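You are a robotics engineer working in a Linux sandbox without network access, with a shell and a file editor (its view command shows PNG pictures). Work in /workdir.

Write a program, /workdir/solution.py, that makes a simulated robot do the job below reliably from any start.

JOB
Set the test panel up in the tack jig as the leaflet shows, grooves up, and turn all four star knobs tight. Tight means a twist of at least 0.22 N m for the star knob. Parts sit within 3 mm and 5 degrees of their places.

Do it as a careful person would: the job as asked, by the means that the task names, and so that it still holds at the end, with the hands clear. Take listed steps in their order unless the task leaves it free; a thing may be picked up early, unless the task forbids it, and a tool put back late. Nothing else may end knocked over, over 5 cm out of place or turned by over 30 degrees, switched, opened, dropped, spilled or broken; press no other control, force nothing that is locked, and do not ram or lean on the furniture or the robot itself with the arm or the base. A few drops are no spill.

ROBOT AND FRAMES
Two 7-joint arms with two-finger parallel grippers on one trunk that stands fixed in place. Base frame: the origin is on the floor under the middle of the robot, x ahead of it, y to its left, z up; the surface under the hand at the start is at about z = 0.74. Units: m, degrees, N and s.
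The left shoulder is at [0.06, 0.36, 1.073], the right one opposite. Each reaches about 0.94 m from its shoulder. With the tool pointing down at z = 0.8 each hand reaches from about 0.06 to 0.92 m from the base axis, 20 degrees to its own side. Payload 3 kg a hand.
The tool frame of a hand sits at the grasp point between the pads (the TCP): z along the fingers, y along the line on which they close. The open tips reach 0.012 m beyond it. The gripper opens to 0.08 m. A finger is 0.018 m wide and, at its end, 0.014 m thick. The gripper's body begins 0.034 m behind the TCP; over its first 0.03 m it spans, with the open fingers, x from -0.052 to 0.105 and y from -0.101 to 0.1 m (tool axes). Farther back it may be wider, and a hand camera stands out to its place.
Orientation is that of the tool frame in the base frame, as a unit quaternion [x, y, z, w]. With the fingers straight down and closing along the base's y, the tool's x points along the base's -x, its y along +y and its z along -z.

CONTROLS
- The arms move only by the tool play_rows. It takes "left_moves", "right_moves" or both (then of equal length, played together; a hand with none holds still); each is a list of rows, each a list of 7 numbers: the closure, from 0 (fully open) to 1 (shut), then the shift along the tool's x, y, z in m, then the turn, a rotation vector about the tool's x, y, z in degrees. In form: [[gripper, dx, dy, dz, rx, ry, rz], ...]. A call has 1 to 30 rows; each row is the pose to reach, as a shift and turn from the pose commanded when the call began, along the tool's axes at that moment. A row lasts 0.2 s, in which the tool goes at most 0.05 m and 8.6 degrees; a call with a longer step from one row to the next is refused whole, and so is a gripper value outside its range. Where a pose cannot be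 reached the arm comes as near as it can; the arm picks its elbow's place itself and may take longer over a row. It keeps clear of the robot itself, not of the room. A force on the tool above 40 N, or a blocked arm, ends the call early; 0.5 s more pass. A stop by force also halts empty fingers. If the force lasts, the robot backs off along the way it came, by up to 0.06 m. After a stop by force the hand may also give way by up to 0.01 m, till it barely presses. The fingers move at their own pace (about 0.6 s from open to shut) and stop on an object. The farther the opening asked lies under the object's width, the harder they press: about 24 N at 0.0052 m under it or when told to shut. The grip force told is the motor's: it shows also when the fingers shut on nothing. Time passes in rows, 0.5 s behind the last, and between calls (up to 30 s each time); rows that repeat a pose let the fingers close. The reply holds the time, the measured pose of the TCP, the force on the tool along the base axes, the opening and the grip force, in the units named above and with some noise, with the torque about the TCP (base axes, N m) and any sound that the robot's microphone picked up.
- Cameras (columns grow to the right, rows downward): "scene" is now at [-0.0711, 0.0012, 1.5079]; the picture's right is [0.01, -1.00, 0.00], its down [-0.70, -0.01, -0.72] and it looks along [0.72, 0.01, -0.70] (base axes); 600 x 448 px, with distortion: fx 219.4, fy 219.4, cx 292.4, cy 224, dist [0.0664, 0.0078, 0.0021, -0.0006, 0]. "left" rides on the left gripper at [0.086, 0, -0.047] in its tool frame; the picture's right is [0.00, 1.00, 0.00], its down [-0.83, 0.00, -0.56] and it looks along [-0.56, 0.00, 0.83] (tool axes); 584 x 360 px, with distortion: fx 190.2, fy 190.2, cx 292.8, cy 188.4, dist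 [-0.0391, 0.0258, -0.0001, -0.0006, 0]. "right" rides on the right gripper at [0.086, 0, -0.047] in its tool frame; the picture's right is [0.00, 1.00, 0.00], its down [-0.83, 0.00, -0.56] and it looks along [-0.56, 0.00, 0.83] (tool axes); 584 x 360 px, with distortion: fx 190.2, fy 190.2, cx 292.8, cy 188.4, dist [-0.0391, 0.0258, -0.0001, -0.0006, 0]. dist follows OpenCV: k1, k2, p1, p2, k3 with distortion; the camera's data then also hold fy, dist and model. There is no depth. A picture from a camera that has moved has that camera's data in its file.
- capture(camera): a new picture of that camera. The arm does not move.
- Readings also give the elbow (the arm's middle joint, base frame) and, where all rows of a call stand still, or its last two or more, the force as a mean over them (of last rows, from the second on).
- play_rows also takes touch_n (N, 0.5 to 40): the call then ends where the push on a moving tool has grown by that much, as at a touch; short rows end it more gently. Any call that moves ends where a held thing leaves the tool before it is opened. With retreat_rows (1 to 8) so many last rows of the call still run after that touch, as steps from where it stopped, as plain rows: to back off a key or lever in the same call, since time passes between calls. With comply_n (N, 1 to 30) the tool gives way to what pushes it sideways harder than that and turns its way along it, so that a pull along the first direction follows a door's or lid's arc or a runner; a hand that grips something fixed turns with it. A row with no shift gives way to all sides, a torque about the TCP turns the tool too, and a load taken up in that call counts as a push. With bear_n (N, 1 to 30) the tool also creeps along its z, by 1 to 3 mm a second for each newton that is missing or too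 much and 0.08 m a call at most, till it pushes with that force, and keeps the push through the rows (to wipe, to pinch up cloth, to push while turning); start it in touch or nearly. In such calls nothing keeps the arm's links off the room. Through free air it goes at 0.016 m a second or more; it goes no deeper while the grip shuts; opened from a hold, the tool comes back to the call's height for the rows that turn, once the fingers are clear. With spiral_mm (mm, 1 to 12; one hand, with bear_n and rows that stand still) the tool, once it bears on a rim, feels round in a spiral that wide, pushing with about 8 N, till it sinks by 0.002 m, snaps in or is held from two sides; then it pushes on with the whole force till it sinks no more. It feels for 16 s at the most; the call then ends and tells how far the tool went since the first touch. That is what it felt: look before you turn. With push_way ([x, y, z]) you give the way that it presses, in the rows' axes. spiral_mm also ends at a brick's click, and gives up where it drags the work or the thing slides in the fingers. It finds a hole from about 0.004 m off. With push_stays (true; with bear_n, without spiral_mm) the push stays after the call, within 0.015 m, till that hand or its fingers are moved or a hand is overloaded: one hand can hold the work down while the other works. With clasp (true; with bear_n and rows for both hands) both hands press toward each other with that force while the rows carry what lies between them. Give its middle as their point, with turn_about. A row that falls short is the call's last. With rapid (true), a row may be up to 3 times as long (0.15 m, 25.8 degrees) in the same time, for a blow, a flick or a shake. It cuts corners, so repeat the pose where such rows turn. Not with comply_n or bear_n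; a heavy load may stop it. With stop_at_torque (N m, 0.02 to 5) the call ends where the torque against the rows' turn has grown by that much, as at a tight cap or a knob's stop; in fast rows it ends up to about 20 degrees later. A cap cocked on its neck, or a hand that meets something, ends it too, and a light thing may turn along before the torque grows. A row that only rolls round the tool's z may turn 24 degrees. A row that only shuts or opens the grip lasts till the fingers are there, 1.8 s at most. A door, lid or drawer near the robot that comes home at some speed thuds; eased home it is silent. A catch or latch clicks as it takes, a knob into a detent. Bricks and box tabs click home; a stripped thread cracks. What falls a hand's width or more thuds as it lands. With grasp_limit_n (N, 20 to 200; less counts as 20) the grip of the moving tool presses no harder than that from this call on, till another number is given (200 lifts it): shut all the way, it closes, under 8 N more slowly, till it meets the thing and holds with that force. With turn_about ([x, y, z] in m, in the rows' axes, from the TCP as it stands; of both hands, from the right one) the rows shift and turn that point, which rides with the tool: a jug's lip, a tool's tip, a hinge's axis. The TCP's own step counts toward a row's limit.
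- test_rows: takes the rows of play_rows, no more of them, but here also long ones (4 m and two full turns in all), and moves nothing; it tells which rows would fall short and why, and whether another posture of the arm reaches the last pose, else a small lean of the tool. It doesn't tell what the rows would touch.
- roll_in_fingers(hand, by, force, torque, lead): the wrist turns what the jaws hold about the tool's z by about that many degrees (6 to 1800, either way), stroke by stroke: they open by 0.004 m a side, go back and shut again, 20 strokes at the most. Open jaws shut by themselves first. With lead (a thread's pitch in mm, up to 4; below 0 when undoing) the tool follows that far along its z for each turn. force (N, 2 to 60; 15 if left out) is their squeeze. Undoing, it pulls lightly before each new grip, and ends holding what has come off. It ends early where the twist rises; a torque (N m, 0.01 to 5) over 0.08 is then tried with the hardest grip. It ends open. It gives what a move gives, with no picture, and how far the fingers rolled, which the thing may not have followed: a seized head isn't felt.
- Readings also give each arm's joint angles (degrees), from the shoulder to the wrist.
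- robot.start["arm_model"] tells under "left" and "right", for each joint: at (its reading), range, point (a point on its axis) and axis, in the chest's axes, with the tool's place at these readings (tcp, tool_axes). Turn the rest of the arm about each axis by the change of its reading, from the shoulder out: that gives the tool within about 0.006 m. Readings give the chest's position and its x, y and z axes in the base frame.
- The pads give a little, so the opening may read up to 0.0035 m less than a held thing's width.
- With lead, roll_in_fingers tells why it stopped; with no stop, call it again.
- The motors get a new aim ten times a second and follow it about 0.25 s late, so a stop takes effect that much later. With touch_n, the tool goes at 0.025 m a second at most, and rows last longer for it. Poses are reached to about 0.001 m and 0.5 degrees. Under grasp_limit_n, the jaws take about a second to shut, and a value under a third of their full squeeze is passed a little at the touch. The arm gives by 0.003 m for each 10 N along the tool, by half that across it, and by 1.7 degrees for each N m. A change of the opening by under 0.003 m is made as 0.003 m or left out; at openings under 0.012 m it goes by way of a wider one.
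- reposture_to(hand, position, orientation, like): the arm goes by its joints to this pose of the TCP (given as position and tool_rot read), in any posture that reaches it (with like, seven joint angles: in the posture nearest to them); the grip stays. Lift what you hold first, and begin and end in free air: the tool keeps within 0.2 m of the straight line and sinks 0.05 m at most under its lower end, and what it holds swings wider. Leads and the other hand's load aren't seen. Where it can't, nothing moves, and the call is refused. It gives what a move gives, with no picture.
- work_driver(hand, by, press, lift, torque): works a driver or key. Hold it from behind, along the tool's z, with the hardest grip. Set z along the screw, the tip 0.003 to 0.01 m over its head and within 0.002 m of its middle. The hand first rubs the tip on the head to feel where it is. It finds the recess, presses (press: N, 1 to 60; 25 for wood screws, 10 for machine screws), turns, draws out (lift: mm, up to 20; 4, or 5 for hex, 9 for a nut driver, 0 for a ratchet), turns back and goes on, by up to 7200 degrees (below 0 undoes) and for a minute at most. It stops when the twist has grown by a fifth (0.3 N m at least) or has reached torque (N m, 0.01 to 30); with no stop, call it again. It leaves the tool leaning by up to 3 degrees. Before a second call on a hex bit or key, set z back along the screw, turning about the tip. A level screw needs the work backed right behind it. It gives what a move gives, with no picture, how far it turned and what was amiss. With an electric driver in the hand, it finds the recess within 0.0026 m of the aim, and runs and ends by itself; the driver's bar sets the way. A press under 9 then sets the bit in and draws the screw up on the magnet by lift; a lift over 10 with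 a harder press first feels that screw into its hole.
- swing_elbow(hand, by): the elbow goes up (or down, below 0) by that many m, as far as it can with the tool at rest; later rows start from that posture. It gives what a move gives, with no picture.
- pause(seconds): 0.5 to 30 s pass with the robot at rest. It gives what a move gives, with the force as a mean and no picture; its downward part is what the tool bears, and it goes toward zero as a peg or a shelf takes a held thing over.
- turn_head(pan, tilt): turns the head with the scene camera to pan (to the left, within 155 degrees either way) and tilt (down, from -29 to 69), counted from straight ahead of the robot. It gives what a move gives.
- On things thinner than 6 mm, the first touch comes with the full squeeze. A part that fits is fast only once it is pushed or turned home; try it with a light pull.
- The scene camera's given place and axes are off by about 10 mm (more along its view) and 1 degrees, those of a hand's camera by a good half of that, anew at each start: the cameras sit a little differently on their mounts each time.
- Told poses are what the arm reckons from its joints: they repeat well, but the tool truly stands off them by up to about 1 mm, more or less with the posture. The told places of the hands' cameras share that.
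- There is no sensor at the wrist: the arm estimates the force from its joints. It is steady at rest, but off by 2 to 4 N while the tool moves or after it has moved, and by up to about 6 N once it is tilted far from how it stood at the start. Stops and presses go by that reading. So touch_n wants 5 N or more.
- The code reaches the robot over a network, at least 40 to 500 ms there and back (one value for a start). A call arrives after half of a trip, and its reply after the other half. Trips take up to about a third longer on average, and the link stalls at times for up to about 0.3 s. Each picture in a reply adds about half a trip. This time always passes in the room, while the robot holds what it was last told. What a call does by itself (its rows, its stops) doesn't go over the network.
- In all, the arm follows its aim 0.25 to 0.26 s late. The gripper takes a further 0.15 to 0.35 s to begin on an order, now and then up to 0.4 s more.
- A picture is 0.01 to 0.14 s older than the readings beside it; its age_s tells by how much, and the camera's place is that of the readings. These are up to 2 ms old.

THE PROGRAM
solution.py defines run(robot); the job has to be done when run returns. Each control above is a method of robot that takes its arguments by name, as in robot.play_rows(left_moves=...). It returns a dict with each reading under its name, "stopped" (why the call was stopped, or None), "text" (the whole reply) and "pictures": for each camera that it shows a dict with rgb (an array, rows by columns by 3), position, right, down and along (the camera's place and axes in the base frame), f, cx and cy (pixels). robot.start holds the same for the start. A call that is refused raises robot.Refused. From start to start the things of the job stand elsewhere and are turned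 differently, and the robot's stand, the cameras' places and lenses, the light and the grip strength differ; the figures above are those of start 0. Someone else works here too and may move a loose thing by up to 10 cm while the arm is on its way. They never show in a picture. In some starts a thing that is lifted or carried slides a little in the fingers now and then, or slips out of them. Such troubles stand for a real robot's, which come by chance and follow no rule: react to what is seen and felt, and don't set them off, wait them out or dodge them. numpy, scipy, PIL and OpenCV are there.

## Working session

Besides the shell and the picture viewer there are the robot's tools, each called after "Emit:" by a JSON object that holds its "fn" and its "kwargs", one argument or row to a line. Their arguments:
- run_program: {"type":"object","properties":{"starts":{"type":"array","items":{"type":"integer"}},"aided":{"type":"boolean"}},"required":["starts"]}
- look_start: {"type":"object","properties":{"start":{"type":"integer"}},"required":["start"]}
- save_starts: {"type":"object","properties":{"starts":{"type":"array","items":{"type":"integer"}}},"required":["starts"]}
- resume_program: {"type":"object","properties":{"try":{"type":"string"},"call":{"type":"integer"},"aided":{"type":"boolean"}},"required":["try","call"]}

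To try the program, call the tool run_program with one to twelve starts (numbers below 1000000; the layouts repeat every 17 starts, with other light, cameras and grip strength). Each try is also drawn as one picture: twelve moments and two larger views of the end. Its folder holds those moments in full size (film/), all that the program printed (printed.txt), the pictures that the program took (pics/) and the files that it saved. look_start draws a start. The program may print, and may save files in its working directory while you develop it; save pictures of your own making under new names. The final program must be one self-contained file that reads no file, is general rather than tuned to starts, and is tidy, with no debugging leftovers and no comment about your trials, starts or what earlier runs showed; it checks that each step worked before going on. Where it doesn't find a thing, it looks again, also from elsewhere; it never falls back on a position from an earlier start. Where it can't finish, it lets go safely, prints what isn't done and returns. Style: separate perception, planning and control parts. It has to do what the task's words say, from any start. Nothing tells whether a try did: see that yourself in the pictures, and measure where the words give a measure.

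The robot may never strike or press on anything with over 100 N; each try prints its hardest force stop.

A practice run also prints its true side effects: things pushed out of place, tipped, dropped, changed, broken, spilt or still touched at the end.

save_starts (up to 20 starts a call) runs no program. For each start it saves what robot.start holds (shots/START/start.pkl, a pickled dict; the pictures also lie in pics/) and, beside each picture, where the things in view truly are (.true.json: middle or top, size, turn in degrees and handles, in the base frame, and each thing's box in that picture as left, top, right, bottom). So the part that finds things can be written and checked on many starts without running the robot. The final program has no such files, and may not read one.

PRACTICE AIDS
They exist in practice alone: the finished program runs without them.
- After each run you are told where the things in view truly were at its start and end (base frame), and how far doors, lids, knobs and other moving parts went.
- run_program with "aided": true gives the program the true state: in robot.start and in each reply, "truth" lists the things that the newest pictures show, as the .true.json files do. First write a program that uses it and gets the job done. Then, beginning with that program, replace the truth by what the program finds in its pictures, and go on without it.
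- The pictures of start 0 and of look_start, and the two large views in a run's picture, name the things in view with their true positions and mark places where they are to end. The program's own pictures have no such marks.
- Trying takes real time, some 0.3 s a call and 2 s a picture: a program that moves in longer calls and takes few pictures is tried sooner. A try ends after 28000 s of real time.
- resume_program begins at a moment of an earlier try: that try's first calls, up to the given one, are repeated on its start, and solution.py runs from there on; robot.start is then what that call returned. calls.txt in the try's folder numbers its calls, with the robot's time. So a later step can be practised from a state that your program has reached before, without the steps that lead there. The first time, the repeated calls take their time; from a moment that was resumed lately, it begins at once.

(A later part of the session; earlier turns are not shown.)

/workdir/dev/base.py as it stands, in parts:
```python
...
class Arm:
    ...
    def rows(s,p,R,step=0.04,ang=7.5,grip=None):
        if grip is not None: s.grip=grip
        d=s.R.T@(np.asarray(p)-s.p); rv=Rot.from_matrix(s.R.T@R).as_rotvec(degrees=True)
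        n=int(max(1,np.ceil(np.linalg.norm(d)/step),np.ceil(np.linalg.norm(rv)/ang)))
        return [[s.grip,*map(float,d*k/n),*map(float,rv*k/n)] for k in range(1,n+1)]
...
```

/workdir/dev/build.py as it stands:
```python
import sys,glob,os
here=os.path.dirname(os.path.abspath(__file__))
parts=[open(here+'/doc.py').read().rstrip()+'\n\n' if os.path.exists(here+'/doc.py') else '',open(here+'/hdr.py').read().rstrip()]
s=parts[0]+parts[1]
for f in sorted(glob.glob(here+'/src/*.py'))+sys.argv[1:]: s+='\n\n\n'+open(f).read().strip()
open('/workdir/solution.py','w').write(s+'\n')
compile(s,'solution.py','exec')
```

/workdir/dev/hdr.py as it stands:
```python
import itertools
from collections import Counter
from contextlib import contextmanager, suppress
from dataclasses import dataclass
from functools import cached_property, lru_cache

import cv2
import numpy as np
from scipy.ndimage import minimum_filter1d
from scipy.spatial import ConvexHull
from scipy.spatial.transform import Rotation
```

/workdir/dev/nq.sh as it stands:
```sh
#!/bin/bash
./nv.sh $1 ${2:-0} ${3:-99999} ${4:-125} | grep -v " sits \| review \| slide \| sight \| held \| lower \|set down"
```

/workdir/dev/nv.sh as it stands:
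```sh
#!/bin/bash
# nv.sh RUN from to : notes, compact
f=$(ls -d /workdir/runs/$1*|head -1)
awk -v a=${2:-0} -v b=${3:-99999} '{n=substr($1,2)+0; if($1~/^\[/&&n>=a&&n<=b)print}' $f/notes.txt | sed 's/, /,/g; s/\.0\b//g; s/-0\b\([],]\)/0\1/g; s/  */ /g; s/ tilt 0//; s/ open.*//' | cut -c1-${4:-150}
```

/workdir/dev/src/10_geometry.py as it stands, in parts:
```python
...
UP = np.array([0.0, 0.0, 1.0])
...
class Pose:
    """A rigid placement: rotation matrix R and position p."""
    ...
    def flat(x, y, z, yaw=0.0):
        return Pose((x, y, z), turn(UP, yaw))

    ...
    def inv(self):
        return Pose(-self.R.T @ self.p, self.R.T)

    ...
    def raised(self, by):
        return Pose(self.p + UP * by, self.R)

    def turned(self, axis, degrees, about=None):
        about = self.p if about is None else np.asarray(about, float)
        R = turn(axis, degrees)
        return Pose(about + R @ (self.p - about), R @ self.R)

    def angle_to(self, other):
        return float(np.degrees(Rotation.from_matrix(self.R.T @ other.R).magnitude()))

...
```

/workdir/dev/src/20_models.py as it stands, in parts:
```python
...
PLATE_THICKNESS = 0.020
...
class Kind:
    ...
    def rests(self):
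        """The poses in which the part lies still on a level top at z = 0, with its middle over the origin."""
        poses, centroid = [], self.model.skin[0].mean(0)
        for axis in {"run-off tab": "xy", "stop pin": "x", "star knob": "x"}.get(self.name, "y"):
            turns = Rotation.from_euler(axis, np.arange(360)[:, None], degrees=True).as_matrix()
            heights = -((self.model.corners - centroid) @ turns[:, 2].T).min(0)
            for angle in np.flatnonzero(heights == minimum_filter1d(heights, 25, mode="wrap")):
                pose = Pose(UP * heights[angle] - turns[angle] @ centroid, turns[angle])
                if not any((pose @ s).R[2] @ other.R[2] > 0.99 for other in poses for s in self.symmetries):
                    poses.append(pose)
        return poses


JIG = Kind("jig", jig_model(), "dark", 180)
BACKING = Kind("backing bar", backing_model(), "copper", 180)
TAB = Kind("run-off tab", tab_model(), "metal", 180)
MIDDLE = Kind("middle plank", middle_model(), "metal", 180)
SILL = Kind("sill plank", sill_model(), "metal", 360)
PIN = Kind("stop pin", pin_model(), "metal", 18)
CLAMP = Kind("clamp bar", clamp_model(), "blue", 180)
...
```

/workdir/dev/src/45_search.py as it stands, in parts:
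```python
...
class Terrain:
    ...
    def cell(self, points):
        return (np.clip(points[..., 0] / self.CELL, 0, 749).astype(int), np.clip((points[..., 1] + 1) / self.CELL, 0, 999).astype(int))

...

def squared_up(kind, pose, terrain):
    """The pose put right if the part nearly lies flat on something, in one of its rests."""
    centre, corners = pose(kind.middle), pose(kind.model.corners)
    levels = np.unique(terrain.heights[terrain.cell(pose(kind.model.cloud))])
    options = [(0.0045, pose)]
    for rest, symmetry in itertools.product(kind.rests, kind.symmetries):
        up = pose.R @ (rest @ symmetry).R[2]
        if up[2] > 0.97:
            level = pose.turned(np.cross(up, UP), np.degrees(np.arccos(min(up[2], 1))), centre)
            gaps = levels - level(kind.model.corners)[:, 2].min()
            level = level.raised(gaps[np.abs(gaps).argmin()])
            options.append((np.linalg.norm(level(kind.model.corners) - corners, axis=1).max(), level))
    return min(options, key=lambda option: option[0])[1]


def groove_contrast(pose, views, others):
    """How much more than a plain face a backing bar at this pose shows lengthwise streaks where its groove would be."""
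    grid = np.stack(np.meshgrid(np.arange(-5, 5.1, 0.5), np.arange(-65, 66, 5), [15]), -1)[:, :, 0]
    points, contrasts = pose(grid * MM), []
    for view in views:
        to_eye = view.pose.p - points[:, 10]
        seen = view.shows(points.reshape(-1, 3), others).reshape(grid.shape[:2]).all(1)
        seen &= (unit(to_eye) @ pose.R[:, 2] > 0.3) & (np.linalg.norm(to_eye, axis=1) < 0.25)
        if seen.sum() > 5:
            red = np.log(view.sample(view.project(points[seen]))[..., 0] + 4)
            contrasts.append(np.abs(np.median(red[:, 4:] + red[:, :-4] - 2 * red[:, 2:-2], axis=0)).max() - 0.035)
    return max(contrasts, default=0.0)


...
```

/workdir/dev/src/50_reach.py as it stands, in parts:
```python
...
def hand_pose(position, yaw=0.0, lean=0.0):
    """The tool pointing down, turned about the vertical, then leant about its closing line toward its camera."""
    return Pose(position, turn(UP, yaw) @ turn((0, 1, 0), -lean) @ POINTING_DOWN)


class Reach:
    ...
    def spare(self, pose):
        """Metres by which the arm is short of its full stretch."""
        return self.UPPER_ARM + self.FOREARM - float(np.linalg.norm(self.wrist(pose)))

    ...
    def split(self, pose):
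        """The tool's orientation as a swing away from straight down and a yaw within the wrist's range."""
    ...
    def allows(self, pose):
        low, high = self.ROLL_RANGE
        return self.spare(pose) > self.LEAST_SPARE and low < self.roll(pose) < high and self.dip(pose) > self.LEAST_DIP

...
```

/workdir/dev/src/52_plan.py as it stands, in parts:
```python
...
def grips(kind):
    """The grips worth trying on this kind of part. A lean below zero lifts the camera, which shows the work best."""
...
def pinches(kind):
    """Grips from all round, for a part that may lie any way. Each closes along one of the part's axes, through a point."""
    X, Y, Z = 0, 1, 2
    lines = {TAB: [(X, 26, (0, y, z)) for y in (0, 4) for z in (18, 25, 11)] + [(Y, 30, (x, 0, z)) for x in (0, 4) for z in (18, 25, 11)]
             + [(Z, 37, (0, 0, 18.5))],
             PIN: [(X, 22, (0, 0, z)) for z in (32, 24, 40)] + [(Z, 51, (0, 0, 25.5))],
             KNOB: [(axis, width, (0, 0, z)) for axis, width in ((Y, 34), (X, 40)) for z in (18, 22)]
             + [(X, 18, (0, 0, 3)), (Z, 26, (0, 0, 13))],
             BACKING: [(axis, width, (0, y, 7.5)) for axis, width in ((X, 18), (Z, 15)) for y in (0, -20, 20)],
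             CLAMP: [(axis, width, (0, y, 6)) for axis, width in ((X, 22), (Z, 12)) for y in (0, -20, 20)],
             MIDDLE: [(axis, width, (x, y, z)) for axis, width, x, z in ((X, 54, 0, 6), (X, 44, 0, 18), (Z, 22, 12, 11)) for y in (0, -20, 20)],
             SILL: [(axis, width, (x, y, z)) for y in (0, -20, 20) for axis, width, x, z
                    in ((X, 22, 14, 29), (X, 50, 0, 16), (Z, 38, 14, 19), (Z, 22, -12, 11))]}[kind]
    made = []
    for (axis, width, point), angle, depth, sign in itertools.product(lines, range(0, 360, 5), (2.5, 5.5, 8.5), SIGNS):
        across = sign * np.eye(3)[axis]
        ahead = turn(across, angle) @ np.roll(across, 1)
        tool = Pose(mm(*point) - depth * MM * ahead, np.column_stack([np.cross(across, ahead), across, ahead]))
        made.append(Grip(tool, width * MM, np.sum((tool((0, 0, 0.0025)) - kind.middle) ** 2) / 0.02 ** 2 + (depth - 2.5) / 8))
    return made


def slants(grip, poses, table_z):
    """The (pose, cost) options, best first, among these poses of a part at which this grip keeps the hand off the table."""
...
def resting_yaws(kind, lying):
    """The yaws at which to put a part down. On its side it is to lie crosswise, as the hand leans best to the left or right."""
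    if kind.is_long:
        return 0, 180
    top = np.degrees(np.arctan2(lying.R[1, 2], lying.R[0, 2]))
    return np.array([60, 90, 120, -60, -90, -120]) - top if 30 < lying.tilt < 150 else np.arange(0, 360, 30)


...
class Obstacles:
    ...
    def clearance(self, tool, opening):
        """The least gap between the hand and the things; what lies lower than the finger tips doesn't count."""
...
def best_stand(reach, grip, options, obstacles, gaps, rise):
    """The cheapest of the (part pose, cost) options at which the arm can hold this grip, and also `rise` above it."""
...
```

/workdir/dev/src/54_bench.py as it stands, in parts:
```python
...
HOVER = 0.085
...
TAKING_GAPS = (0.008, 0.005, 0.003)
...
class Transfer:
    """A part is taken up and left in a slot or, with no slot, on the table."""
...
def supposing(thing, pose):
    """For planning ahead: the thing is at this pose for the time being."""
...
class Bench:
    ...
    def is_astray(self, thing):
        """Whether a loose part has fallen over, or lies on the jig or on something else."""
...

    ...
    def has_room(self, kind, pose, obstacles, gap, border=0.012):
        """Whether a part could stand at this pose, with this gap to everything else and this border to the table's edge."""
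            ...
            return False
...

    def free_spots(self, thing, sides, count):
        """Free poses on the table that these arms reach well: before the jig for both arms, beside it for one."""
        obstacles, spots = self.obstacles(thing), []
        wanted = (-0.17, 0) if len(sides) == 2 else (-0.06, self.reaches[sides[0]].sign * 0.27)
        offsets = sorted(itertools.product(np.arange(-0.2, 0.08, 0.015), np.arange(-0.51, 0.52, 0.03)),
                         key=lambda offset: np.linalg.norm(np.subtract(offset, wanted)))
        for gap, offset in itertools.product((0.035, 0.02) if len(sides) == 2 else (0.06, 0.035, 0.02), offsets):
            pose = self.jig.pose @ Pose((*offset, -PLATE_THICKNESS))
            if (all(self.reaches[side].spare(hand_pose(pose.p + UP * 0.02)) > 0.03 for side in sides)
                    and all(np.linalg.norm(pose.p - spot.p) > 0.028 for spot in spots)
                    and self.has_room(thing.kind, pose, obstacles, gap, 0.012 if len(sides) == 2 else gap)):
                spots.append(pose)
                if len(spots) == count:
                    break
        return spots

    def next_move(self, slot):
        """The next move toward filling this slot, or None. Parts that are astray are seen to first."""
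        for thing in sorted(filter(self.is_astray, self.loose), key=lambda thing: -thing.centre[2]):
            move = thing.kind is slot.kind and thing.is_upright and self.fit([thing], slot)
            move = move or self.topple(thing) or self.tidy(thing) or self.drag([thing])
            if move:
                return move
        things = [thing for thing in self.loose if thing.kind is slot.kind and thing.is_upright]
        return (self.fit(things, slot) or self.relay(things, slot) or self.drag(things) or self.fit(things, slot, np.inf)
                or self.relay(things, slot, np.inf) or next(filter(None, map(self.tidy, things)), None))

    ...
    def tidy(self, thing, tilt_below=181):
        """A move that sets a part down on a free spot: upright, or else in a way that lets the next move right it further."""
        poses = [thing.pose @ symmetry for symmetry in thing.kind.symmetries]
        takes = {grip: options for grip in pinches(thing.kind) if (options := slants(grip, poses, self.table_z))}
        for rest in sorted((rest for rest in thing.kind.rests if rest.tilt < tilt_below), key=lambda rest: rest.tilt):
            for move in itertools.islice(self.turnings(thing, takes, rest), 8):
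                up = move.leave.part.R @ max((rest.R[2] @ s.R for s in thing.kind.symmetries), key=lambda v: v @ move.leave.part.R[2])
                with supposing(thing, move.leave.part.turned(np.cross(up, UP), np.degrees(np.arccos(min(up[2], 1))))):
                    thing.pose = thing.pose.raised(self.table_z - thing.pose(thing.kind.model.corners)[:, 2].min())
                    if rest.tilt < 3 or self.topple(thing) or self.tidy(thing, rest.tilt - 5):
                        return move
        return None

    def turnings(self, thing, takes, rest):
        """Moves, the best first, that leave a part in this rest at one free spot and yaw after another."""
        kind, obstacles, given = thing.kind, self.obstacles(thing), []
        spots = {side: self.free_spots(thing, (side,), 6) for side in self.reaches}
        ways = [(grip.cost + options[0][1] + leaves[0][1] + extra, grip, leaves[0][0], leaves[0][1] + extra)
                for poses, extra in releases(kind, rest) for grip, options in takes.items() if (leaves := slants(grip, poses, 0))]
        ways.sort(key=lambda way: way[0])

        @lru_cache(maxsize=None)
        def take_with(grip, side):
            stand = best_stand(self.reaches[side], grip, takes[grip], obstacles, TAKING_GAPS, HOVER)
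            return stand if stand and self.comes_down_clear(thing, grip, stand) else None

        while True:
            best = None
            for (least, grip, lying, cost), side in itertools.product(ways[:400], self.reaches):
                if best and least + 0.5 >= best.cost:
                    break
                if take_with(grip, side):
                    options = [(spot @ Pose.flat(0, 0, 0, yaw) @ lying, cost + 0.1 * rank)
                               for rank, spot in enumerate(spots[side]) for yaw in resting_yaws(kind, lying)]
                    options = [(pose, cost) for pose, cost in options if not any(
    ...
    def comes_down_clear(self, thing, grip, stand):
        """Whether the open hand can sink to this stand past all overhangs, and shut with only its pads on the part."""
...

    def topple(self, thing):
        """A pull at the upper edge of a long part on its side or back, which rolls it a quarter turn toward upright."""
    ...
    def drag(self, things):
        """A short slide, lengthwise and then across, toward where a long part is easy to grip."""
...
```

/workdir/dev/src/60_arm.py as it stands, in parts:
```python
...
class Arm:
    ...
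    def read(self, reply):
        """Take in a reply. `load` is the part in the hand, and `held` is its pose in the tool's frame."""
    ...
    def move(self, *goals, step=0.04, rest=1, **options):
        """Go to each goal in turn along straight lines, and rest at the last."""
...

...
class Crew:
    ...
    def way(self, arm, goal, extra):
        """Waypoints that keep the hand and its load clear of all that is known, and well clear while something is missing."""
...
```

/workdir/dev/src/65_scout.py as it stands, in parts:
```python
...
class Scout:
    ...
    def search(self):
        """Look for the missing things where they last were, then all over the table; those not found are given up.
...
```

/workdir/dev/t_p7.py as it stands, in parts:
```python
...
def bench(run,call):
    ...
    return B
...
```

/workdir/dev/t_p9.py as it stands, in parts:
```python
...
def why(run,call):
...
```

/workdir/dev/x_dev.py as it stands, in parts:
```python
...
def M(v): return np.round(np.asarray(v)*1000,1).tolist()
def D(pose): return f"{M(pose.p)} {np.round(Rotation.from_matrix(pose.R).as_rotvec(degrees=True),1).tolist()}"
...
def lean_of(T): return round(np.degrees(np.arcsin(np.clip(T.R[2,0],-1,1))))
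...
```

```bash
cd /workdir/dev; python - <<'EOF'
p='src/54_bench.py'; s=open(p).read()
old=s[s.index("    def free_spots("):s.index("    def next_move(")]
new='''    def free_spots(self, thing, sides, count):
        """Free poses on the table that these arms reach well, the roomy ones first: before the jig for both arms, beside it for one."""
        obstacles, spots = self.obstacles(thing), []
        wanted = (-0.17, 0) if len(sides) == 2 else (-0.06, self.reaches[sides[0]].sign * 0.27)
        offsets = sorted(itertools.product(np.arange(-0.2, 0.08, 0.015), np.arange(-0.51, 0.52, 0.03)),
                         key=lambda offset: np.linalg.norm(np.subtract(offset, wanted)))
        poses = [self.jig.pose @ Pose((*offset, -PLATE_THICKNESS)) for offset in offsets]
        poses = [pose for pose in poses if all(self.reaches[side].spare(hand_pose(pose.p + UP * 0.02)) > 0.03 for side in sides)]
        for gap in (0.035, 0.02) if len(sides) == 2 else (0.06, 0.035, 0.02):
            roomy = (pose for pose in poses if all(np.linalg.norm(pose.p - spot.p) > 0.028 for spot in spots)
                     and self.has_room(thing.kind, pose, obstacles, gap, 0.012 if len(sides) == 2 else gap))
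            for pose in itertools.islice(roomy, count):
                spots.append(pose)
        return spots

'''
s=s.replace(old,new)
s=s.replace("move = move or self.topple(thing) or self.tidy(thing) or self.drag([thing])","move = move or self.topple(thing) or self.tidy(thing) or self.drag([thing]) or self.wrest(thing)")
s=s.replace('''    def turnings(self, thing, takes, rest):''','''    def wrest(self, thing):
        """For a part that leans too much for any grip: one that suits it once the closing pads have turned it more level."""
        level = levelled(thing.kind, thing.pose)
        for share in (0.5, 1.0) if level.angle_to(thing.pose) > 3 else ():
            with supposing(thing, thing.pose.turned_toward(level, share, thing.centre)):
                if move := self.tidy(thing):
                    return move
        return None

    def turnings(self, thing, takes, rest):''')
open(p,'w').write(s)
EOF
grep -n "rest.R\[2\]\|(rest @ symmetry).R\[2\]" src/*.py
```

```text
src/45_search.py:211:        up = pose.R @ (rest @ symmetry).R[2]
src/54_bench.py:233:                up = move.leave.part.R @ max((rest.R[2] @ s.R for s in thing.kind.symmetries), key=lambda v: v @ move.leave.part.R[2])
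```

```bash
cd /workdir/dev; python - <<'EOF'
p='src/20_models.py'; s=open(p).read()
s=s.replace('''        return poses


JIG = ''','''        return poses

    def levelled(self, pose, share=1.0):
        """The pose, turned about the part's middle by this share of the way to the nearest of its rests."""
        up = max((pose.R @ (rest @ symmetry).R[2] for rest in self.rests for symmetry in self.symmetries), key=lambda up: up[2])
        return pose.turned(np.cross(up, UP), share * np.degrees(np.arccos(min(up[2], 1))), pose(self.middle))


JIG = ''')
open(p,'w').write(s)
p='src/45_search.py'; s=open(p).read()
old=s[s.index("def squared_up("):s.index("def groove_contrast(")]
new='''def squared_up(kind, pose, terrain):
    """The pose put right if the part nearly lies flat on something, in one of its rests."""
    level, corners = kind.levelled(pose), kind.model.corners
    gaps = np.unique(terrain.heights[terrain.cell(pose(kind.model.cloud))]) - level(corners)[:, 2].min()
    level = level.raised(gaps[np.abs(gaps).argmin()])
    return level if level.angle_to(pose) < 14 and np.linalg.norm(level(corners) - pose(corners), axis=1).max() < 0.0045 else pose


'''
s=s.replace(old,new); open(p,'w').write(s)
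p='src/54_bench.py'; s=open(p).read()
old=s[s.index("                up = move.leave.part.R @ max("):s.index("                    if rest.tilt < 3 or self.topple")]
new='''                left = thing.kind.levelled(move.leave.part)
                with supposing(thing, left.raised(self.table_z - left(thing.kind.model.corners)[:, 2].min())):
'''
s=s.replace(old,new)
old=s[s.index("        level = levelled(thing.kind, thing.pose)"):s.index("                if move := self.tidy(thing):")]
new='''        for share in (0.5, 1.0) if thing.kind.levelled(thing.pose).angle_to(thing.pose) > 3 else ():
            with supposing(thing, thing.kind.levelled(thing.pose, share)):
'''
s=s.replace(old,new); open(p,'w').write(s)
p='src/52_plan.py'; s=open(p).read()
s=s.replace("PIN: [(X, 22, (0, 0, z)) for z in (32, 24, 40)]","PIN: [(X, 22, (0, 0, z)) for z in (32, 24, 40, 47)]")
open(p,'w').write(s)
EOF
python t_p9.py
```

```text
031_start55 596 clamp bar [770.7, -166.8, 759.6] 8 [0.08 0.11 0.99]
{'slant': 382, 'reach left': 44, 'reach right': 376, 'stand right': 222, 'clear right': 182} {'left': 18, 'right': 12}
MOVE clamp bar right 2.3 [770.7, -166.8, 759.6] tilt 8>0 lean -6>0 w 22.0 to [584.5, -131.2, 739.9] 1
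031_start53 391 stop pin [839.1, 0.7, 785.1] 11 [0.06 0.17 0.98]
{'slant': 642, 'reach left': 424, 'reach right': 404} {'left': 18, 'right': 18}
MOVE stop pin right 0.1 [777.4, -342.7, 769.4] tilt 0>0 lean 0>0 w 22.0 to [676.5, -400.0, 739.9] 142
031_start54 93 backing bar [607.2, 213.0, 756.7] 29 [0.47 0.09 0.88]
{} {'left': 12, 'right': 12}
MOVE backing bar left 2.4 [607.2, 213.0, 756.7] tilt 14>0 lean -3>0 w 18.0 to [600.0, 320.4, 739.1] 3
```

```bash
cd /workdir/dev; python - <<'EOF'
p='src/52_plan.py'; s=open(p).read()
s=s.replace("(32, 24, 40, 47)]","(32, 24, 40)]")
s=s.replace("    return made\n\n\ndef slants","    return made + grips(kind)\n\n\ndef slants")
open(p,'w').write(s)
p='src/54_bench.py'; s=open(p).read()
s=s.replace('''        takes = {grip: options for grip in pinches(thing.kind) if (options := slants(grip, poses, self.table_z))}
''','''        takes = {grip: options for grip in pinches(thing.kind) if (options := slants(grip, poses, self.table_z))}
        obstacles = self.obstacles(thing)

        @lru_cache(maxsize=None)
        def take_with(grip, side):
            stand = best_stand(self.reaches[side], grip, takes[grip], obstacles, TAKING_GAPS, HOVER)
            return stand if stand and self.comes_down_clear(thing, grip, stand) else None

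''')
s=s.replace('''        ways.sort(key=lambda way: way[0])

        @lru_cache(maxsize=None)
        def take_with(grip, side):
            stand = best_stand(self.reaches[side], grip, takes[grip], obstacles, TAKING_GAPS, HOVER)
            return stand if stand and self.comes_down_clear(thing, grip, stand) else None

''','''        ways.sort(key=lambda way: way[0])
''')
s=s.replace("self.turnings(thing, takes, rest), 8)","self.turnings(thing, takes, take_with, rest), 8)").replace("def turnings(self, thing, takes, rest):","def turnings(self, thing, takes, take_with, rest):")
open(p,'w').write(s)
EOF
sed -n '/def tidy/,/def comes_down_clear/p' src/54_bench.py; python t_p9.py
```

```text
    def tidy(self, thing, tilt_below=181):
        """A move that sets a part down on a free spot: upright, or else in a way that lets the next move right it further."""
        poses = [thing.pose @ symmetry for symmetry in thing.kind.symmetries]
        takes = {grip: options for grip in pinches(thing.kind) if (options := slants(grip, poses, self.table_z))}
        obstacles = self.obstacles(thing)

        @lru_cache(maxsize=None)
        def take_with(grip, side):
            stand = best_stand(self.reaches[side], grip, takes[grip], obstacles, TAKING_GAPS, HOVER)
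            return stand if stand and self.comes_down_clear(thing, grip, stand) else None

        for rest in sorted((rest for rest in thing.kind.rests if rest.tilt < tilt_below), key=lambda rest: rest.tilt):
            for move in itertools.islice(self.turnings(thing, takes, take_with, rest), 8):
                left = thing.kind.levelled(move.leave.part)
                with supposing(thing, left.raised(self.table_z - left(thing.kind.model.corners)[:, 2].min())):
                    if rest.tilt < 3 or self.topple(thing) or self.tidy(thing, rest.tilt - 5):
                        return move
        return None

    def wrest(self, thing):
        """For a part that leans too much for any grip: one that suits it once the closing pads have turned it more level."""
        for share in (0.5, 1.0) if thing.kind.levelled(thing.pose).angle_to(thing.pose) > 3 else ():
            with supposing(thing, thing.kind.levelled(thing.pose, share)):
                if move := self.tidy(thing):
                    return move
        return None

    def turnings(self, thing, takes, take_with, rest):
        """Moves, the best first, that leave a part in this rest at one free spot and yaw after another."""
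        kind, obstacles, given = thing.kind, self.obstacles(thing), []
        spots = {side: self.free_spots(thing, (side,), 6) for side in self.reaches}
        ways = [(grip.cost + options[0][1] + leaves[0][1] + extra, grip, leaves[0][0], leaves[0][1] + extra)
                for poses, extra in releases(kind, rest) for grip, options in takes.items() if (leaves := slants(grip, poses, 0))]
        ways.sort(key=lambda way: way[0])
        while True:
            best = None
            for (least, grip, lying, cost), side in itertools.product(ways[:400], self.reaches):
                if best and least + 0.5 >= best.cost:
                    break
                if take_with(grip, side):
                    options = [(spot @ Pose.flat(0, 0, 0, yaw) @ lying, cost + 0.1 * rank)
                               for rank, spot in enumerate(spots[side]) for yaw in resting_yaws(kind, lying)]
                    options = [(pose, cost) for pose, cost in options if not any(
                        np.linalg.norm(pose.p - other.p) < 0.04 and pose.R[:, 2] @ other.R[:, 2] > 0.7 for other in given)]
                    leave = best_stand(self.reaches[side], grip, options, obstacles, (0.006,), 0.06)
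                    if leave and (best is None or grip.cost + take_with(grip, side).cost + leave.cost < best.cost):
                        best = Transfer(side, thing, grip, take_with(grip, side), leave)
            if best is None:
                return
            given.append(best.leave.part)
            yield best

    def comes_down_clear(self, thing, grip, stand):
031_start55 596 clamp bar [770.7, -166.8, 759.6] 8 [0.08 0.11 0.99]
{'slant': 422, 'reach left': 44, 'reach right': 416, 'stand right': 258, 'clear right': 218} {'left': 18, 'right': 12}
MOVE clamp bar right 1.9 [770.7, -166.8, 759.6] tilt 8>0 lean 10>16 w 22.0 to [584.5, -131.2, 739.9] 1
031_start53 391 stop pin [839.1, 0.7, 785.1] 11 [0.06 0.17 0.98]
{'slant': 540, 'reach left': 345, 'reach right': 346} {'left': 18, 'right': 18}
MOVE stop pin right 0.1 [777.4, -342.7, 769.4] tilt 0>0 lean 8>8 w 22.0 to [676.5, -400.0, 739.9] 114
031_start54 93 backing bar [607.2, 213.0, 756.7] 29 [0.47 0.09 0.88]
{} {'left': 12, 'right': 12}
MOVE backing bar left 2.3 [607.2, 213.0, 756.7] tilt 14>0 lean -3>0 w 18.0 to [600.0, 320.4, 739.1] 2
```

```bash
cd /workdir/dev; cat > t_c2.py <<'EOF'
from t_p9 import *
B=bench('031_start53',391); t=[t for t in B.loose if B.is_astray(t)][0]; print(D(t.pose),t.kind.name,M(B.jig.pose.inv()(t.pose.p)),M(B.jig.pose.inv()(t.pose((0,0,.051)))))
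ob=B.obstacles(t)
for share in (0,1):
  P=PIN.levelled(t.pose,share); rows=[]
  for g in grips(PIN):
    for s in PIN.symmetries:
      tool=P@s@g.tool
      for side,r in B.reaches.items():
        if r.allows(tool): rows.append((round(ob.clearance(tool,.028)*1e3,1),side,lean_of(tool),round(tool.yaw),M(tool.p),round(r.spare(tool)*1e3),round(r.spare(tool.raised(HOVER))*1e3)))
  rows.sort(reverse=True); print(share,len(rows)); [print('  ',r) for r in rows[:5]]
EOF
python t_c2.py
```

```text
[841.3, 4.9, 760.1] [9.7, -4.4, -7.2] stop pin [86.5, -45.7, 0.1] [82.0, -54.0, 50.3]
0 285
   (np.float64(0.7), 'right', 20, -125, [839.6, -4.1, 818.3], 15, 22)
   (np.float64(-0.4), 'right', 20, -125, [838.1, -4.3, 818.1], 16, 23)
   (np.float64(-0.9), 'right', 20, -125, [838.6, -4.0, 816.2], 16, 22)
   (np.float64(-1.1), 'right', 26, -135, [837.2, -4.6, 818.5], 30, 39)
   (np.float64(-1.3), 'right', 18, -129, [839.7, -5.2, 818.1], 11, 17)
1 109
   (np.float64(4.2), 'left', 24, 173, [842.9, 0.3, 819.2], 12, 19)
   (np.float64(2.9), 'right', 24, -169, [842.9, 1.5, 819.2], 13, 19)
   (np.float64(2.9), 'left', 24, 173, [841.4, 0.4, 819.2], 13, 20)
   (np.float64(2.4), 'left', 24, 173, [841.7, 0.4, 817.2], 13, 20)
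   (np.float64(1.9), 'right', 24, -169, [841.4, 1.2, 819.2], 14, 21)
```

```bash
cd /workdir/dev; python - <<'EOF'
p='src/54_bench.py'; s=open(p).read()
old=s[s.index("        while True:\n            best = None"):s.index("            if best is None:\n                return\n")]
new='''        while True:
            best = None
            usable = ((*way, side) for way in ways for side in self.reaches if take_with(way[1], side))
            for least, grip, lying, cost, side in itertools.islice(usable, 200):
                if best and least + 0.5 >= best.cost:
                    break
                options = [(spot @ Pose.flat(0, 0, 0, yaw) @ lying, cost + 0.1 * rank)
                           for rank, spot in enumerate(spots[side]) for yaw in resting_yaws(kind, lying)]
                options = [(pose, cost) for pose, cost in options if not any(
                    np.linalg.norm(pose.p - other.p) < 0.04 and pose.R[:, 2] @ other.R[:, 2] > 0.7 for other in given)]
                leave = best_stand(self.reaches[side], grip, options, obstacles, (0.006,), 0.06)
                if leave and (best is None or grip.cost + take_with(grip, side).cost + leave.cost < best.cost):
                    best = Transfer(side, thing, grip, take_with(grip, side), leave)
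'''
s=s.replace(old,new); open(p,'w').write(s)
EOF
python t_p9.py; cat t_p8.py | head -30; cat t_p4.py | head -30
```

```text
031_start55 596 clamp bar [770.7, -166.8, 759.6] 8 [0.08 0.11 0.99]
{'slant': 422, 'reach left': 44, 'reach right': 416, 'stand right': 258, 'clear right': 218} {'left': 18, 'right': 12}
MOVE clamp bar right 1.9 [770.7, -166.8, 759.6] tilt 8>0 lean 10>16 w 22.0 to [584.5, -131.2, 739.9] 1
031_start53 391 stop pin [839.1, 0.7, 785.1] 11 [0.06 0.17 0.98]
{'slant': 540, 'reach left': 345, 'reach right': 346} {'left': 18, 'right': 18}
MOVE stop pin right 7.9 [839.1, 0.7, 785.1] tilt 5>0 lean 23>20 w 22.0 to [676.5, -400.0, 739.9] 33
031_start54 93 backing bar [607.2, 213.0, 756.7] 29 [0.47 0.09 0.88]
{} {'left': 12, 'right': 12}
MOVE backing bar left 2.3 [607.2, 213.0, 756.7] tilt 14>0 lean -3>0 w 18.0 to [600.0, 320.4, 739.1] 2
from t_p7 import *
for k in (BACKING,MIDDLE,SILL,CLAMP):
    for r in k.rests:
        print(k.name,round(r.tilt),np.round(r.R[2],2),[len(toppling_presses(k,r,np.array([s,0,0.]))) for s in SIGNS],[round(r.turned(np.cross(UP,(s,0,0)),90).tilt) for s in SIGNS])
for run,call in(('024_start43',776),('024_start43',790),('024_start44',1100)):
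    B=bench(run,call); print([(t.kind.name,M(t.centre),round(t.pose.tilt)) for t in B.loose if B.is_astray(t)])
    for t in B.loose:
        if B.is_astray(t): print(describe(None,B.topple(t)))
from t_p2 import *
def snapbench(name,call=None):
    S=pickle.load(open(f'/workdir/runs/{name}/snaps.pkl','rb')); d=dict(S[call or min(S)]); r=Run.__new__(Run); st=d.pop('start'); d=r.rich(d)
    B=Bench({s:Reach(st,s) for s in('left','right')},d['jig'],d['outline']); B.loose=d['loose']; B.missing=d['missing']
    for i,t in d['fitted']: B.fitted[B.slots[i]]=t
    return B
if __name__=='__main__':
  for name in sys.argv[1:]:
    B=snapbench(name); out=[]
    while B.open_slots() and len(out)<12 and (m:=step(B,False)):
        if isinstance(m,Drag): out.append(f'drag {m.thing.kind.name[:4]} {np.round(m.shifts[-1][:2]*1000)} {lean_of(m.press.tool)}')
        elif not m.slot: out.append(f'move {m.thing.kind.name[:4]}')
    print(name,len(B.missing),'; '.join(out))
```

```bash
cd /workdir/dev; cat > t_pin.py <<'EOF'
import glob,re
for f in sorted(glob.glob('/workdir/runs/0[123]*_start*/notes.txt')):
    L=open(f).read().split('\n')
    for i,l in enumerate(L):
        if re.match(r'\[\d+\] FIT the far \w+ stop pin',l):
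            blk=[]
            for m in L[i+1:]:
                if re.match(r'\[\d+\] (FIT|MOVE|DRAG|NO MOVE)',m): break
                blk.append(m)
            sl=[float(m.group(1)) for b in blk if (m:=re.match(r'\[\d+\]\s+slide (-?[\d.]+)',b))]
            odd=any('SETBACK' in b for b in blk)
            if (sl and max(sl)>2.5) or odd: print(f.split('/')[3],l[:8],l.split('pin')[1][:42],sl,[re.search(r'tilt (\d+)',b).group(1) for b in blk if ' held ' in b and 'tilt' in b],[b.split('SETBACK')[1][:40] for b in blk if 'SETBACK' in b])
EOF
python t_pin.py | cut -c1-170; grep -h "FIT the far .* stop pin" /workdir/runs/030*/notes.txt | cut -c1-90
```

```text
022_start30 [247] FI  right 9.0 [-1.1, 0.0, 57.6] lean 24 t=641 [] [] [' the stop pin slipped out of the fingers']
024_start44 [393] FI  left 7.4 [-1.8, 0.0, 54.8] lean 14 t=1076 [] [] [' the stop pin slipped out of the fingers']
024_start44 [449] FI  left 7.4 [-1.8, 0.0, 54.8] lean 14 t=1249 [] [] [' the stop pin slipped out of the fingers']
024_start44 [504] FI  left 7.4 [-1.8, 0.0, 54.8] lean 14 t=1400 [] [] [' the stop pin slipped out of the fingers']
024_start44 [579] FI  left 7.4 [-1.8, 0.0, 54.8] lean 14 t=1612 [] [] [' the stop pin slipped out of the fingers']
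024_start45 [274] FI  right 9.0 [-1.1, 0.0, 57.6] lean 24 t=644 [] [] [' the stop pin slipped out of the fingers']
024_start46 [327] FI  right 9.0 [-1.1, 0.0, 57.6] lean 24 t=822 [] [] [' the stop pin slipped out of the fingers']
031_start53 [319] FI  right 9.0 [-1.1, 0.0, 57.6] lean 24 t=764 [] [] [' the stop pin slipped out of the fingers']
031_start53 [334] FI  right 9.0 [-1.1, 0.0, 57.6] lean 24 t=800 [] [] [' the stop pin slipped out of the fingers']
031_start53 [359] FI  right 10.2 [-1.1, 0.0, 57.6] lean 24 t=86 [9.0] ['8'] [" the far right stop pin doesn't sit righ"]
031_start55 [407] FI  right 9.0 [-1.1, 0.0, 57.6] lean 24 t=107 [] [] [' the stop pin slipped out of the fingers']
[191] FIT the far left stop pin left 7.4 [-1.8, 0.0, 54.8] lean 14 t=473
[222] FIT the far right stop pin right 9.0 [-1.1, 0.0, 57.6] lean 24 t=558
[216] FIT the far left stop pin left 7.4 [-1.8, 0.0, 54.8] lean 14 t=492
[247] FIT the far right stop pin right 9.0 [-1.1, 0.0, 57.6] lean 24 t=569
[189] FIT the far left stop pin left 9.2 [-1.1, 0.0, 57.6] lean 24 t=428
[222] FIT the far right stop pin right 9.1 [-1.1, 0.0, 57.6] lean 24 t=507
[251] FIT the far left stop pin left 9.5 [-1.1, 0.0, 57.6] lean 24 t=590
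[283] FIT the far right stop pin right 8.9 [-1.1, 0.0, 57.6] lean 24 t=670
[185] FIT the far left stop pin left 9.6 [-1.1, 0.0, 57.6] lean 24 t=388
[217] FIT the far right stop pin right 9.0 [-1.1, 0.0, 57.6] lean 24 t=464
[214] FIT the far left stop pin left 7.4 [-1.8, 0.0, 54.8] lean 14 t=480
[261] FIT the far right stop pin right 9.0 [-1.1, 0.0, 57.6] lean 24 t=602
```

```bash
cd /workdir/dev; python build.py x_dev.py x_stress.py; cp -r src old/src_032
```

```text
(no output)
```

Emit:
{"fn": "run_program", "kwargs": {
  "starts": [53,54,55,56],
  "aided": true
}}

```text
start 53: the program ran to its end; ended at 3112 s after 1016 calls; force stops 0; side effects: none; picture: runs/032_start53/film.png
truly, at the start (base frame, m): stop pin middle [0.765, -0.187, 0.77], turned -85.0 degrees; stop pin middle [0.77, -0.239, 0.77], turned -85.0 degrees; stop pin middle [0.774, -0.291, 0.77], turned -85.0 degrees; stop pin middle [0.778, -0.343, 0.77], turned -85.0 degrees; backing bar middle [0.583, 0.382, 0.747], turned -85.0 degrees; sill plank middle [0.931, 0.276, 0.759], turned -90.0 degrees; clamp bar middle [0.833, -0.241, 0.746], turned -91.0 degrees; backing bar middle [0.636, 0.269, 0.747], turned -100.0 degrees; sill plank middle [0.712, 0.32, 0.759], turned 92.0 degrees; clamp bar middle [0.881, -0.284, 0.746], turned -92.0 degrees; middle plank middle [0.82, 0.334, 0.751], turned -114.0 degrees; run-off tab middle [0.594, -0.13, 0.758], turned -102.0 degrees; run-off tab middle [0.575, -0.226, 0.758], turned -82.0 degrees; run-off tab middle [0.605, -0.298, 0.758], turned -101.0 degrees; run-off tab middle [0.735, -0.427, 0.758], turned -99.0 degrees; star knob middle [0.593, -0.054, 0.753], turned -26.0 degrees
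truly, at the end (base frame, m): stop pin middle [0.839, 0.1, 0.768], turned -124.0 degrees; stop pin middle [0.671, 0.0, 0.768], turned 147.0 degrees; stop pin middle [0.671, 0.1, 0.768], turned 37.0 degrees; stop pin middle [0.839, 0.0, 0.768], turned 32.0 degrees; sill plank middle [0.801, 0.05, 0.794], turned -90.0 degrees; clamp bar middle [0.816, 0.049, 0.819], turned 90.0 degrees; sill plank middle [0.707, 0.049, 0.794], turned 90.0 degrees; clamp bar middle [0.694, 0.049, 0.819], turned 90.0 degrees; middle plank middle [0.754, 0.049, 0.786], turned -90.0 degrees; run-off tab middle [0.777, 0.145, 0.778], turned 90.0 degrees; run-off tab middle [0.777, -0.046, 0.778], turned 90.0 degrees; run-off tab middle [0.733, 0.145, 0.778], turned -90.0 degrees; run-off tab middle [0.733, -0.046, 0.778], turned -90.0 degrees; star knob middle [0.817, 0.15, 0.839], turned -61.0 degrees; star knob middle [0.693, 0.15, 0.839], turned -2.0 degrees; star knob middle [0.694, -0.05, 0.839], turned -60.0 degrees
Setback: the run-off tab slipped out of the fingers
Setback: the middle plank slipped out of the fingers
Not found: run-off tab
Setback: the middle plank slipped out of the fingers
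Setback: the sill plank slipped out of the fingers
Setback: the stop pin slipped out of the fingers
Setback: the stop pin slipped out of the fingers
Setback: the stop pin slipped out of the fingers
Setback: the clamp bar slipped out of the fingers
Setback: the clamp bar slipped out of the fingers
Setback: the star knob came off its stud
Setback: the star knob slipped out of the fingers
Setback: the star knob slipped out of the fingers
Setback: the star knob slipped out of the fingers
Setback: the star knob slipped out of the fingers
The panel is set up and all four knobs are tight.

start 54: the program ran to its end; ended at 911 s after 355 calls; force stops 0; side effects: none; picture: runs/032_start54/film.png
truly, at the start (base frame, m): stop pin middle [0.766, -0.166, 0.77], turned -98.0 degrees; stop pin middle [0.758, -0.217, 0.77], turned -98.0 degrees; stop pin middle [0.75, -0.268, 0.77], turned -98.0 degrees; stop pin middle [0.743, -0.32, 0.77], turned -98.0 degrees; backing bar middle [0.578, 0.382, 0.747], turned -91.0 degrees; sill plank middle [0.908, 0.366, 0.759], turned -71.0 degrees; clamp bar middle [0.837, -0.245, 0.746], turned -85.0 degrees; backing bar middle [0.626, 0.324, 0.747], turned -90.0 degrees; sill plank middle [0.684, 0.289, 0.759], turned 92.0 degrees; clamp bar middle [0.906, -0.254, 0.746], turned -81.0 degrees; middle plank middle [0.787, 0.326, 0.751], turned -94.0 degrees; run-off tab middle [0.606, -0.169, 0.758], turned -94.0 degrees; run-off tab middle [0.617, -0.237, 0.758], turned -105.0 degrees; run-off tab middle [0.605, -0.308, 0.758], turned -66.0 degrees; run-off tab middle [0.713, -0.413, 0.758], turned -66.0 degrees; star knob middle [0.661, -0.158, 0.753], turned 6.0 degrees
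truly, at the end (base frame, m): stop pin middle [0.766, -0.166, 0.77], turned -99.0 degrees; stop pin middle [0.758, -0.217, 0.77], turned -99.0 degrees; stop pin middle [0.75, -0.268, 0.77], turned -99.0 degrees; stop pin middle [0.743, -0.32, 0.77], turned -99.0 degrees; backing bar middle [0.782, 0.05, 0.767], turned 90.0 degrees; sill plank middle [0.908, 0.366, 0.759], turned -71.0 degrees; clamp bar middle [0.837, -0.245, 0.746], turned -85.0 degrees; backing bar middle [0.728, 0.05, 0.767], turned -90.0 degrees; sill plank middle [0.685, 0.291, 0.759], turned 92.0 degrees; clamp bar middle [0.906, -0.254, 0.746], turned -81.0 degrees; middle plank middle [0.787, 0.326, 0.751], turned -94.0 degrees; run-off tab middle [0.777, 0.146, 0.778], turned -90.0 degrees; run-off tab middle [0.733, 0.146, 0.778], turned 90.0 degrees; run-off tab middle [0.739, -0.126, 0.753], turned -29.0 degrees; run-off tab middle [0.777, -0.045, 0.778], turned -90.0 degrees; star knob middle [0.661, -0.158, 0.753], turned 6.0 degrees
Setback: the fingers didn't get down beside the backing bar
Setback: the backing bar slipped out of the fingers
Setback: the backing bar slipped out of the fingers
Setback: the backing bar slipped out of the fingers
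Setback: the run-off tab slipped out of the fingers
Setback: the run-off tab slipped out of the fingers
Giving up: the near right run-off tab couldn't be fitted
Not done: the near right run-off tab isn't fitted; the middle plank isn't fitted; the near sill plank isn't fitted; the far sill plank isn't fitted; the far left stop pin isn't fitted; the near left stop pin isn't fitted; the far right stop pin isn't fitted; the near right stop pin isn't fitted; the far clamp bar isn't fitted; the near clamp bar isn't fitted; the far left star knob isn't fitted; the near left star knob isn't fitted; the far right star knob isn't fitted; the near right star knob isn't fitted; the far left star knob isn't tight; the near left star knob isn't tight; the far right star knob isn't tight; the near right star knob isn't tight

start 55: the program ran to its end; ended at 2679 s after 820 calls; force stops 0; side effects: none; picture: runs/032_start55/film.png
truly, at the start (base frame, m): stop pin middle [0.746, -0.221, 0.77], turned -79.0 degrees; stop pin middle [0.756, -0.272, 0.77], turned -79.0 degrees; stop pin middle [0.766, -0.323, 0.77], turned -79.0 degrees; stop pin middle [0.776, -0.374, 0.77], turned -79.0 degrees; backing bar middle [0.588, 0.227, 0.747], turned -81.0 degrees; sill plank middle [0.91, 0.359, 0.759], turned -65.0 degrees; clamp bar middle [0.833, -0.274, 0.746], turned -87.0 degrees; backing bar middle [0.639, 0.363, 0.747], turned -91.0 degrees; sill plank middle [0.702, 0.331, 0.759], turned 99.0 degrees; clamp bar middle [0.884, -0.275, 0.746], turned -89.0 degrees; middle plank middle [0.789, 0.38, 0.751], turned -87.0 degrees; run-off tab middle [0.577, -0.099, 0.758], turned -124.0 degrees; run-off tab middle [0.569, -0.157, 0.758], turned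 -99.0 degrees; run-off tab middle [0.578, -0.222, 0.758], turned -78.0 degrees; run-off tab middle [0.583, -0.33, 0.758], turned -68.0 degrees; star knob middle [0.69, -0.138, 0.753], turned -16.0 degrees
truly, at the end (base frame, m): stop pin middle [0.839, 0.1, 0.768], turned 101.0 degrees; stop pin middle [0.67, 0.0, 0.768], turned 73.0 degrees; stop pin middle [0.67, 0.1, 0.768], turned 46.0 degrees; stop pin middle [0.84, 0.0, 0.768], turned 34.0 degrees; sill plank middle [0.802, 0.051, 0.794], turned -90.0 degrees; clamp bar middle [0.816, 0.05, 0.819], turned -90.0 degrees; sill plank middle [0.708, 0.049, 0.794], turned 90.0 degrees; clamp bar middle [0.694, 0.05, 0.819], turned -90.0 degrees; middle plank middle [0.755, 0.049, 0.786], turned -90.0 degrees; run-off tab middle [0.733, 0.145, 0.778], turned -90.0 degrees; run-off tab middle [0.733, -0.046, 0.778], turned 90.0 degrees; run-off tab middle [0.777, 0.146, 0.778], turned -90.0 degrees; run-off tab middle [0.777, -0.046, 0.778], turned 90.0 degrees; star knob middle [0.816, 0.15, 0.839], turned -2.0 degrees; star knob middle [0.694, 0.15, 0.839], turned -2.0 degrees; star knob middle [0.816, -0.05, 0.839], turned -2.0 degrees
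Setback: the backing bar slipped out of the fingers
Setback: the backing bar slipped out of the fingers
Setback: the backing bar slipped out of the fingers
Setback: the backing bar slipped out of the fingers
Setback: the run-off tab slipped out of the fingers
Setback: the sill plank isn't between the pads as it should be
Setback: the stop pin slipped out of the fingers
Setback: the stop pin slipped out of the fingers
Setback: the stop pin slipped out of the fingers
Setback: the stop pin slipped out of the fingers
Setback: the stop pin slipped out of the fingers
Setback: the stop pin slipped out of the fingers
Setback: the star knob slipped out of the fingers
The panel is set up and all four knobs are tight.

start 56: the program ran to its end; ended at 1513 s after 609 calls; force stops 0; side effects: none; picture: runs/032_start56/film.png
truly, at the start (base frame, m): stop pin middle [0.763, -0.164, 0.77], turned -97.0 degrees; stop pin middle [0.756, -0.216, 0.77], turned -97.0 degrees; stop pin middle [0.75, -0.267, 0.77], turned -97.0 degrees; stop pin middle [0.743, -0.319, 0.77], turned -97.0 degrees; backing bar middle [0.574, 0.374, 0.747], turned -80.0 degrees; sill plank middle [0.883, 0.335, 0.759], turned -81.0 degrees; clamp bar middle [0.841, -0.236, 0.746], turned -87.0 degrees; backing bar middle [0.64, 0.369, 0.747], turned -96.0 degrees; sill plank middle [0.703, 0.34, 0.759], turned 91.0 degrees; clamp bar middle [0.913, -0.196, 0.746], turned -101.0 degrees; middle plank middle [0.783, 0.291, 0.751], turned -97.0 degrees; run-off tab middle [0.614, -0.168, 0.758], turned -74.0 degrees; run-off tab middle [0.62, -0.233, 0.758], turned -101.0 degrees; run-off tab middle [0.622, -0.285, 0.758], turned -101.0 degrees; run-off tab middle [0.692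, -0.424, 0.758], turned -60.0 degrees; star knob middle [0.595, -0.108, 0.753], turned 19.0 degrees
truly, at the end (base frame, m): stop pin middle [0.839, 0.1, 0.768], turned -133.0 degrees; stop pin middle [0.839, 0.0, 0.768], turned -166.0 degrees; stop pin middle [0.67, 0.1, 0.768], turned 28.0 degrees; stop pin middle [0.815, -0.286, 0.751], turned -158.0 degrees; sill plank middle [0.802, 0.051, 0.794], turned -89.0 degrees; clamp bar middle [0.841, -0.236, 0.746], turned -87.0 degrees; sill plank middle [0.706, 0.049, 0.794], turned 90.0 degrees; clamp bar middle [0.913, -0.196, 0.746], turned -101.0 degrees; middle plank middle [0.754, 0.05, 0.786], turned 90.0 degrees; run-off tab middle [0.777, 0.146, 0.778], turned -90.0 degrees; run-off tab middle [0.733, 0.146, 0.778], turned 90.0 degrees; run-off tab middle [0.733, -0.046, 0.778], turned -90.0 degrees; run-off tab middle [0.777, -0.045, 0.778], turned 90.0 degrees; star knob middle [0.689, 0.502, 0.753], turned -31.0 degrees; star knob middle [0.663, -0.185, 0.753], turned -21.0 degrees; star knob middle [0.673, -0.229, 0.753], turned 0.0 degrees
Setback: the backing bar slipped out of the fingers
Setback: the backing bar slipped out of the fingers
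Setback: the backing bar slipped out of the fingers
Setback: the run-off tab slipped out of the fingers
Setback: the sill plank slipped out of the fingers
Setback: the stop pin slipped out of the fingers
Setback: the stop pin slipped out of the fingers
Setback: the stop pin slipped out of the fingers
Giving up: the near right stop pin couldn't be fitted
Not done: the near right stop pin isn't fitted; the far clamp bar isn't fitted; the near clamp bar isn't fitted; the far left star knob isn't fitted; the near left star knob isn't fitted; the far right star knob isn't fitted; the near right star knob isn't fitted; the far left star knob isn't tight; the near left star knob isn't tight; the far right star knob isn't tight; the near right star knob isn't tight
```

```bash
cd /workdir/dev; ./nq.sh 032_start54 270 999 150 | tail -22; ./nq.sh 032_start56 520 999 150 | tail -14; cat > t_p10.py <<'EOF'
from t_p9 import *
for a in sys.argv[1:]:
    r,c=a.split(':'); why(r,int(c))
EOF
python t_p10.py 032_start54:9999 032_start56:9999
```

```text
[275] search run-off tab [719.9,-458.9,758.5] at [719.6,-457.6,754.2] 90 0.52 true [0.4,-0.4,0.8] yaw 0.3 tilt 90
[275] MOVE star knob right 1.7 [604.3,-229.1,754.3] tilt 53>0 lean -8>45 w 40 to [808.9,-429.8,739.2] t=686
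[286] MOVE run-off tab right 2.4 [719.6,-457.6,754.2] tilt 90>0 lean -35>55 w 26 to [584.4,-189.3,739.2] t=718
[298] FIT the far right run-off tab right 0.1 [0.6,0,35.4] lean 10 t=745
[306] DROP run-off tab [748.3,-89.6,819.1] 0
[307] SETBACK the run-off tab slipped out of the fingers
[315] search run-off tab [747.9,-88.7,802.1] at [738.5,-125.5,752.2] 90 0.54 true [0.5,-0.5,0.8] yaw 0.2 tilt 90
[315] FIT the far right run-off tab right 0.1 [0.6,0,35.4] lean 10 t=787
[327] firm [0,0,0.3] [-4.2 -0.2 4.9]
[330] NO MOVE the near right run-off tab t=827
[338] search run-off tab [738.5,-125.5,752.2] at [738.5,-125.7,752.2] 90 0.46 true [0.5,-0.3,0.8] yaw 0.2 tilt 90
[338] NO MOVE the near right run-off tab t=849
[346] search run-off tab [738.5,-125.7,752.2] at [738.5,-125.7,752.2] 90 0.47 true [0.5,-0.3,0.8] yaw 0.2 tilt 90
[346] NO MOVE the near right run-off tab t=876
[354] search run-off tab [738.5,-125.7,752.2] at [738.5,-125.7,752.2] 90 0.45 true [0.5,-0.3,0.8] yaw 0.2 tilt 90
[523] search stop pin [790.3,-115.3,848.4] at [692.9,-156.2,750.5] 90 0.3 true [0.1,-0.8,0.5] yaw -0.6 tilt 90
[531] closer stop pin [692.9,-156.2,750.5] at [692.9,-156.2,750.5] 90 0.24 true [0.1,-0.8,0.5] yaw -0.6 tilt 90
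[531] search star knob [790.3,-115.3,848.4] at [662.8,-184.1,752.5] 0 0.38 true [26.2,686.1,0.5] yaw 19.8
[539] closer star knob [662.8,-184.1,752.5] at [662.9,-184.2,752.5] 0 0.39 true [26.1,686.2,0.5] yaw 17.8
[539] MOVE stop pin right 1.2 [692.9,-156.2,750.5] tilt 90>90 lean 0>0 w 51 to [655.9,-361.7,750.5] t=1322
[558] search stop pin [643.3,-340.1,750.5] at [640.8,-341.2,750.5] 90 0.25 true [0.2,0.2,0.5] yaw -0.3 tilt 90
[558] MOVE stop pin right 4.7 [640.8,-341.2,750.5] tilt 90>0 lean 50>-40 w 22 to [643.3,-339.9,739.5] t=1370
[569] FIT the far right stop pin right 8.9 [-1.1,0,57.6] lean 24 t=1402
[584] NO MOVE the near right stop pin t=1436
[592] search stop pin [814.5,-285.3,750.5] at [814.5,-285.3,750.5] 90 0.22 true [0.5,-0.7,0.5] yaw 0.1 tilt 90
[592] NO MOVE the near right stop pin t=1457
[600] search stop pin [814.5,-285.3,750.5] at [814.5,-285.3,750.5] 90 0.22 true [0.5,-0.7,0.5] yaw 0.1 tilt 90
[600] NO MOVE the near right stop pin t=1480
[608] search stop pin [814.5,-285.3,750.5] at [814.5,-285.3,750.5] 90 0.24 true [0.5,-0.7,0.5] yaw 0.1 tilt 90
032_start54 9999 run-off tab [738.5, -125.7, 752.2] 90 [ 1. -0.  0.]
{'slant': 1060, 'reach right': 534, 'reach left': 42} {'left': 18, 'right': 12}
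NO MOVE the near right run-off tab 6
032_start56 9999 stop pin [814.5, -285.3, 750.5] 90 [ 0. -1.  0.]
{'slant': 632, 'reach right': 586} {'left': 18, 'right': 18}
NO MOVE the near right stop pin 4
```

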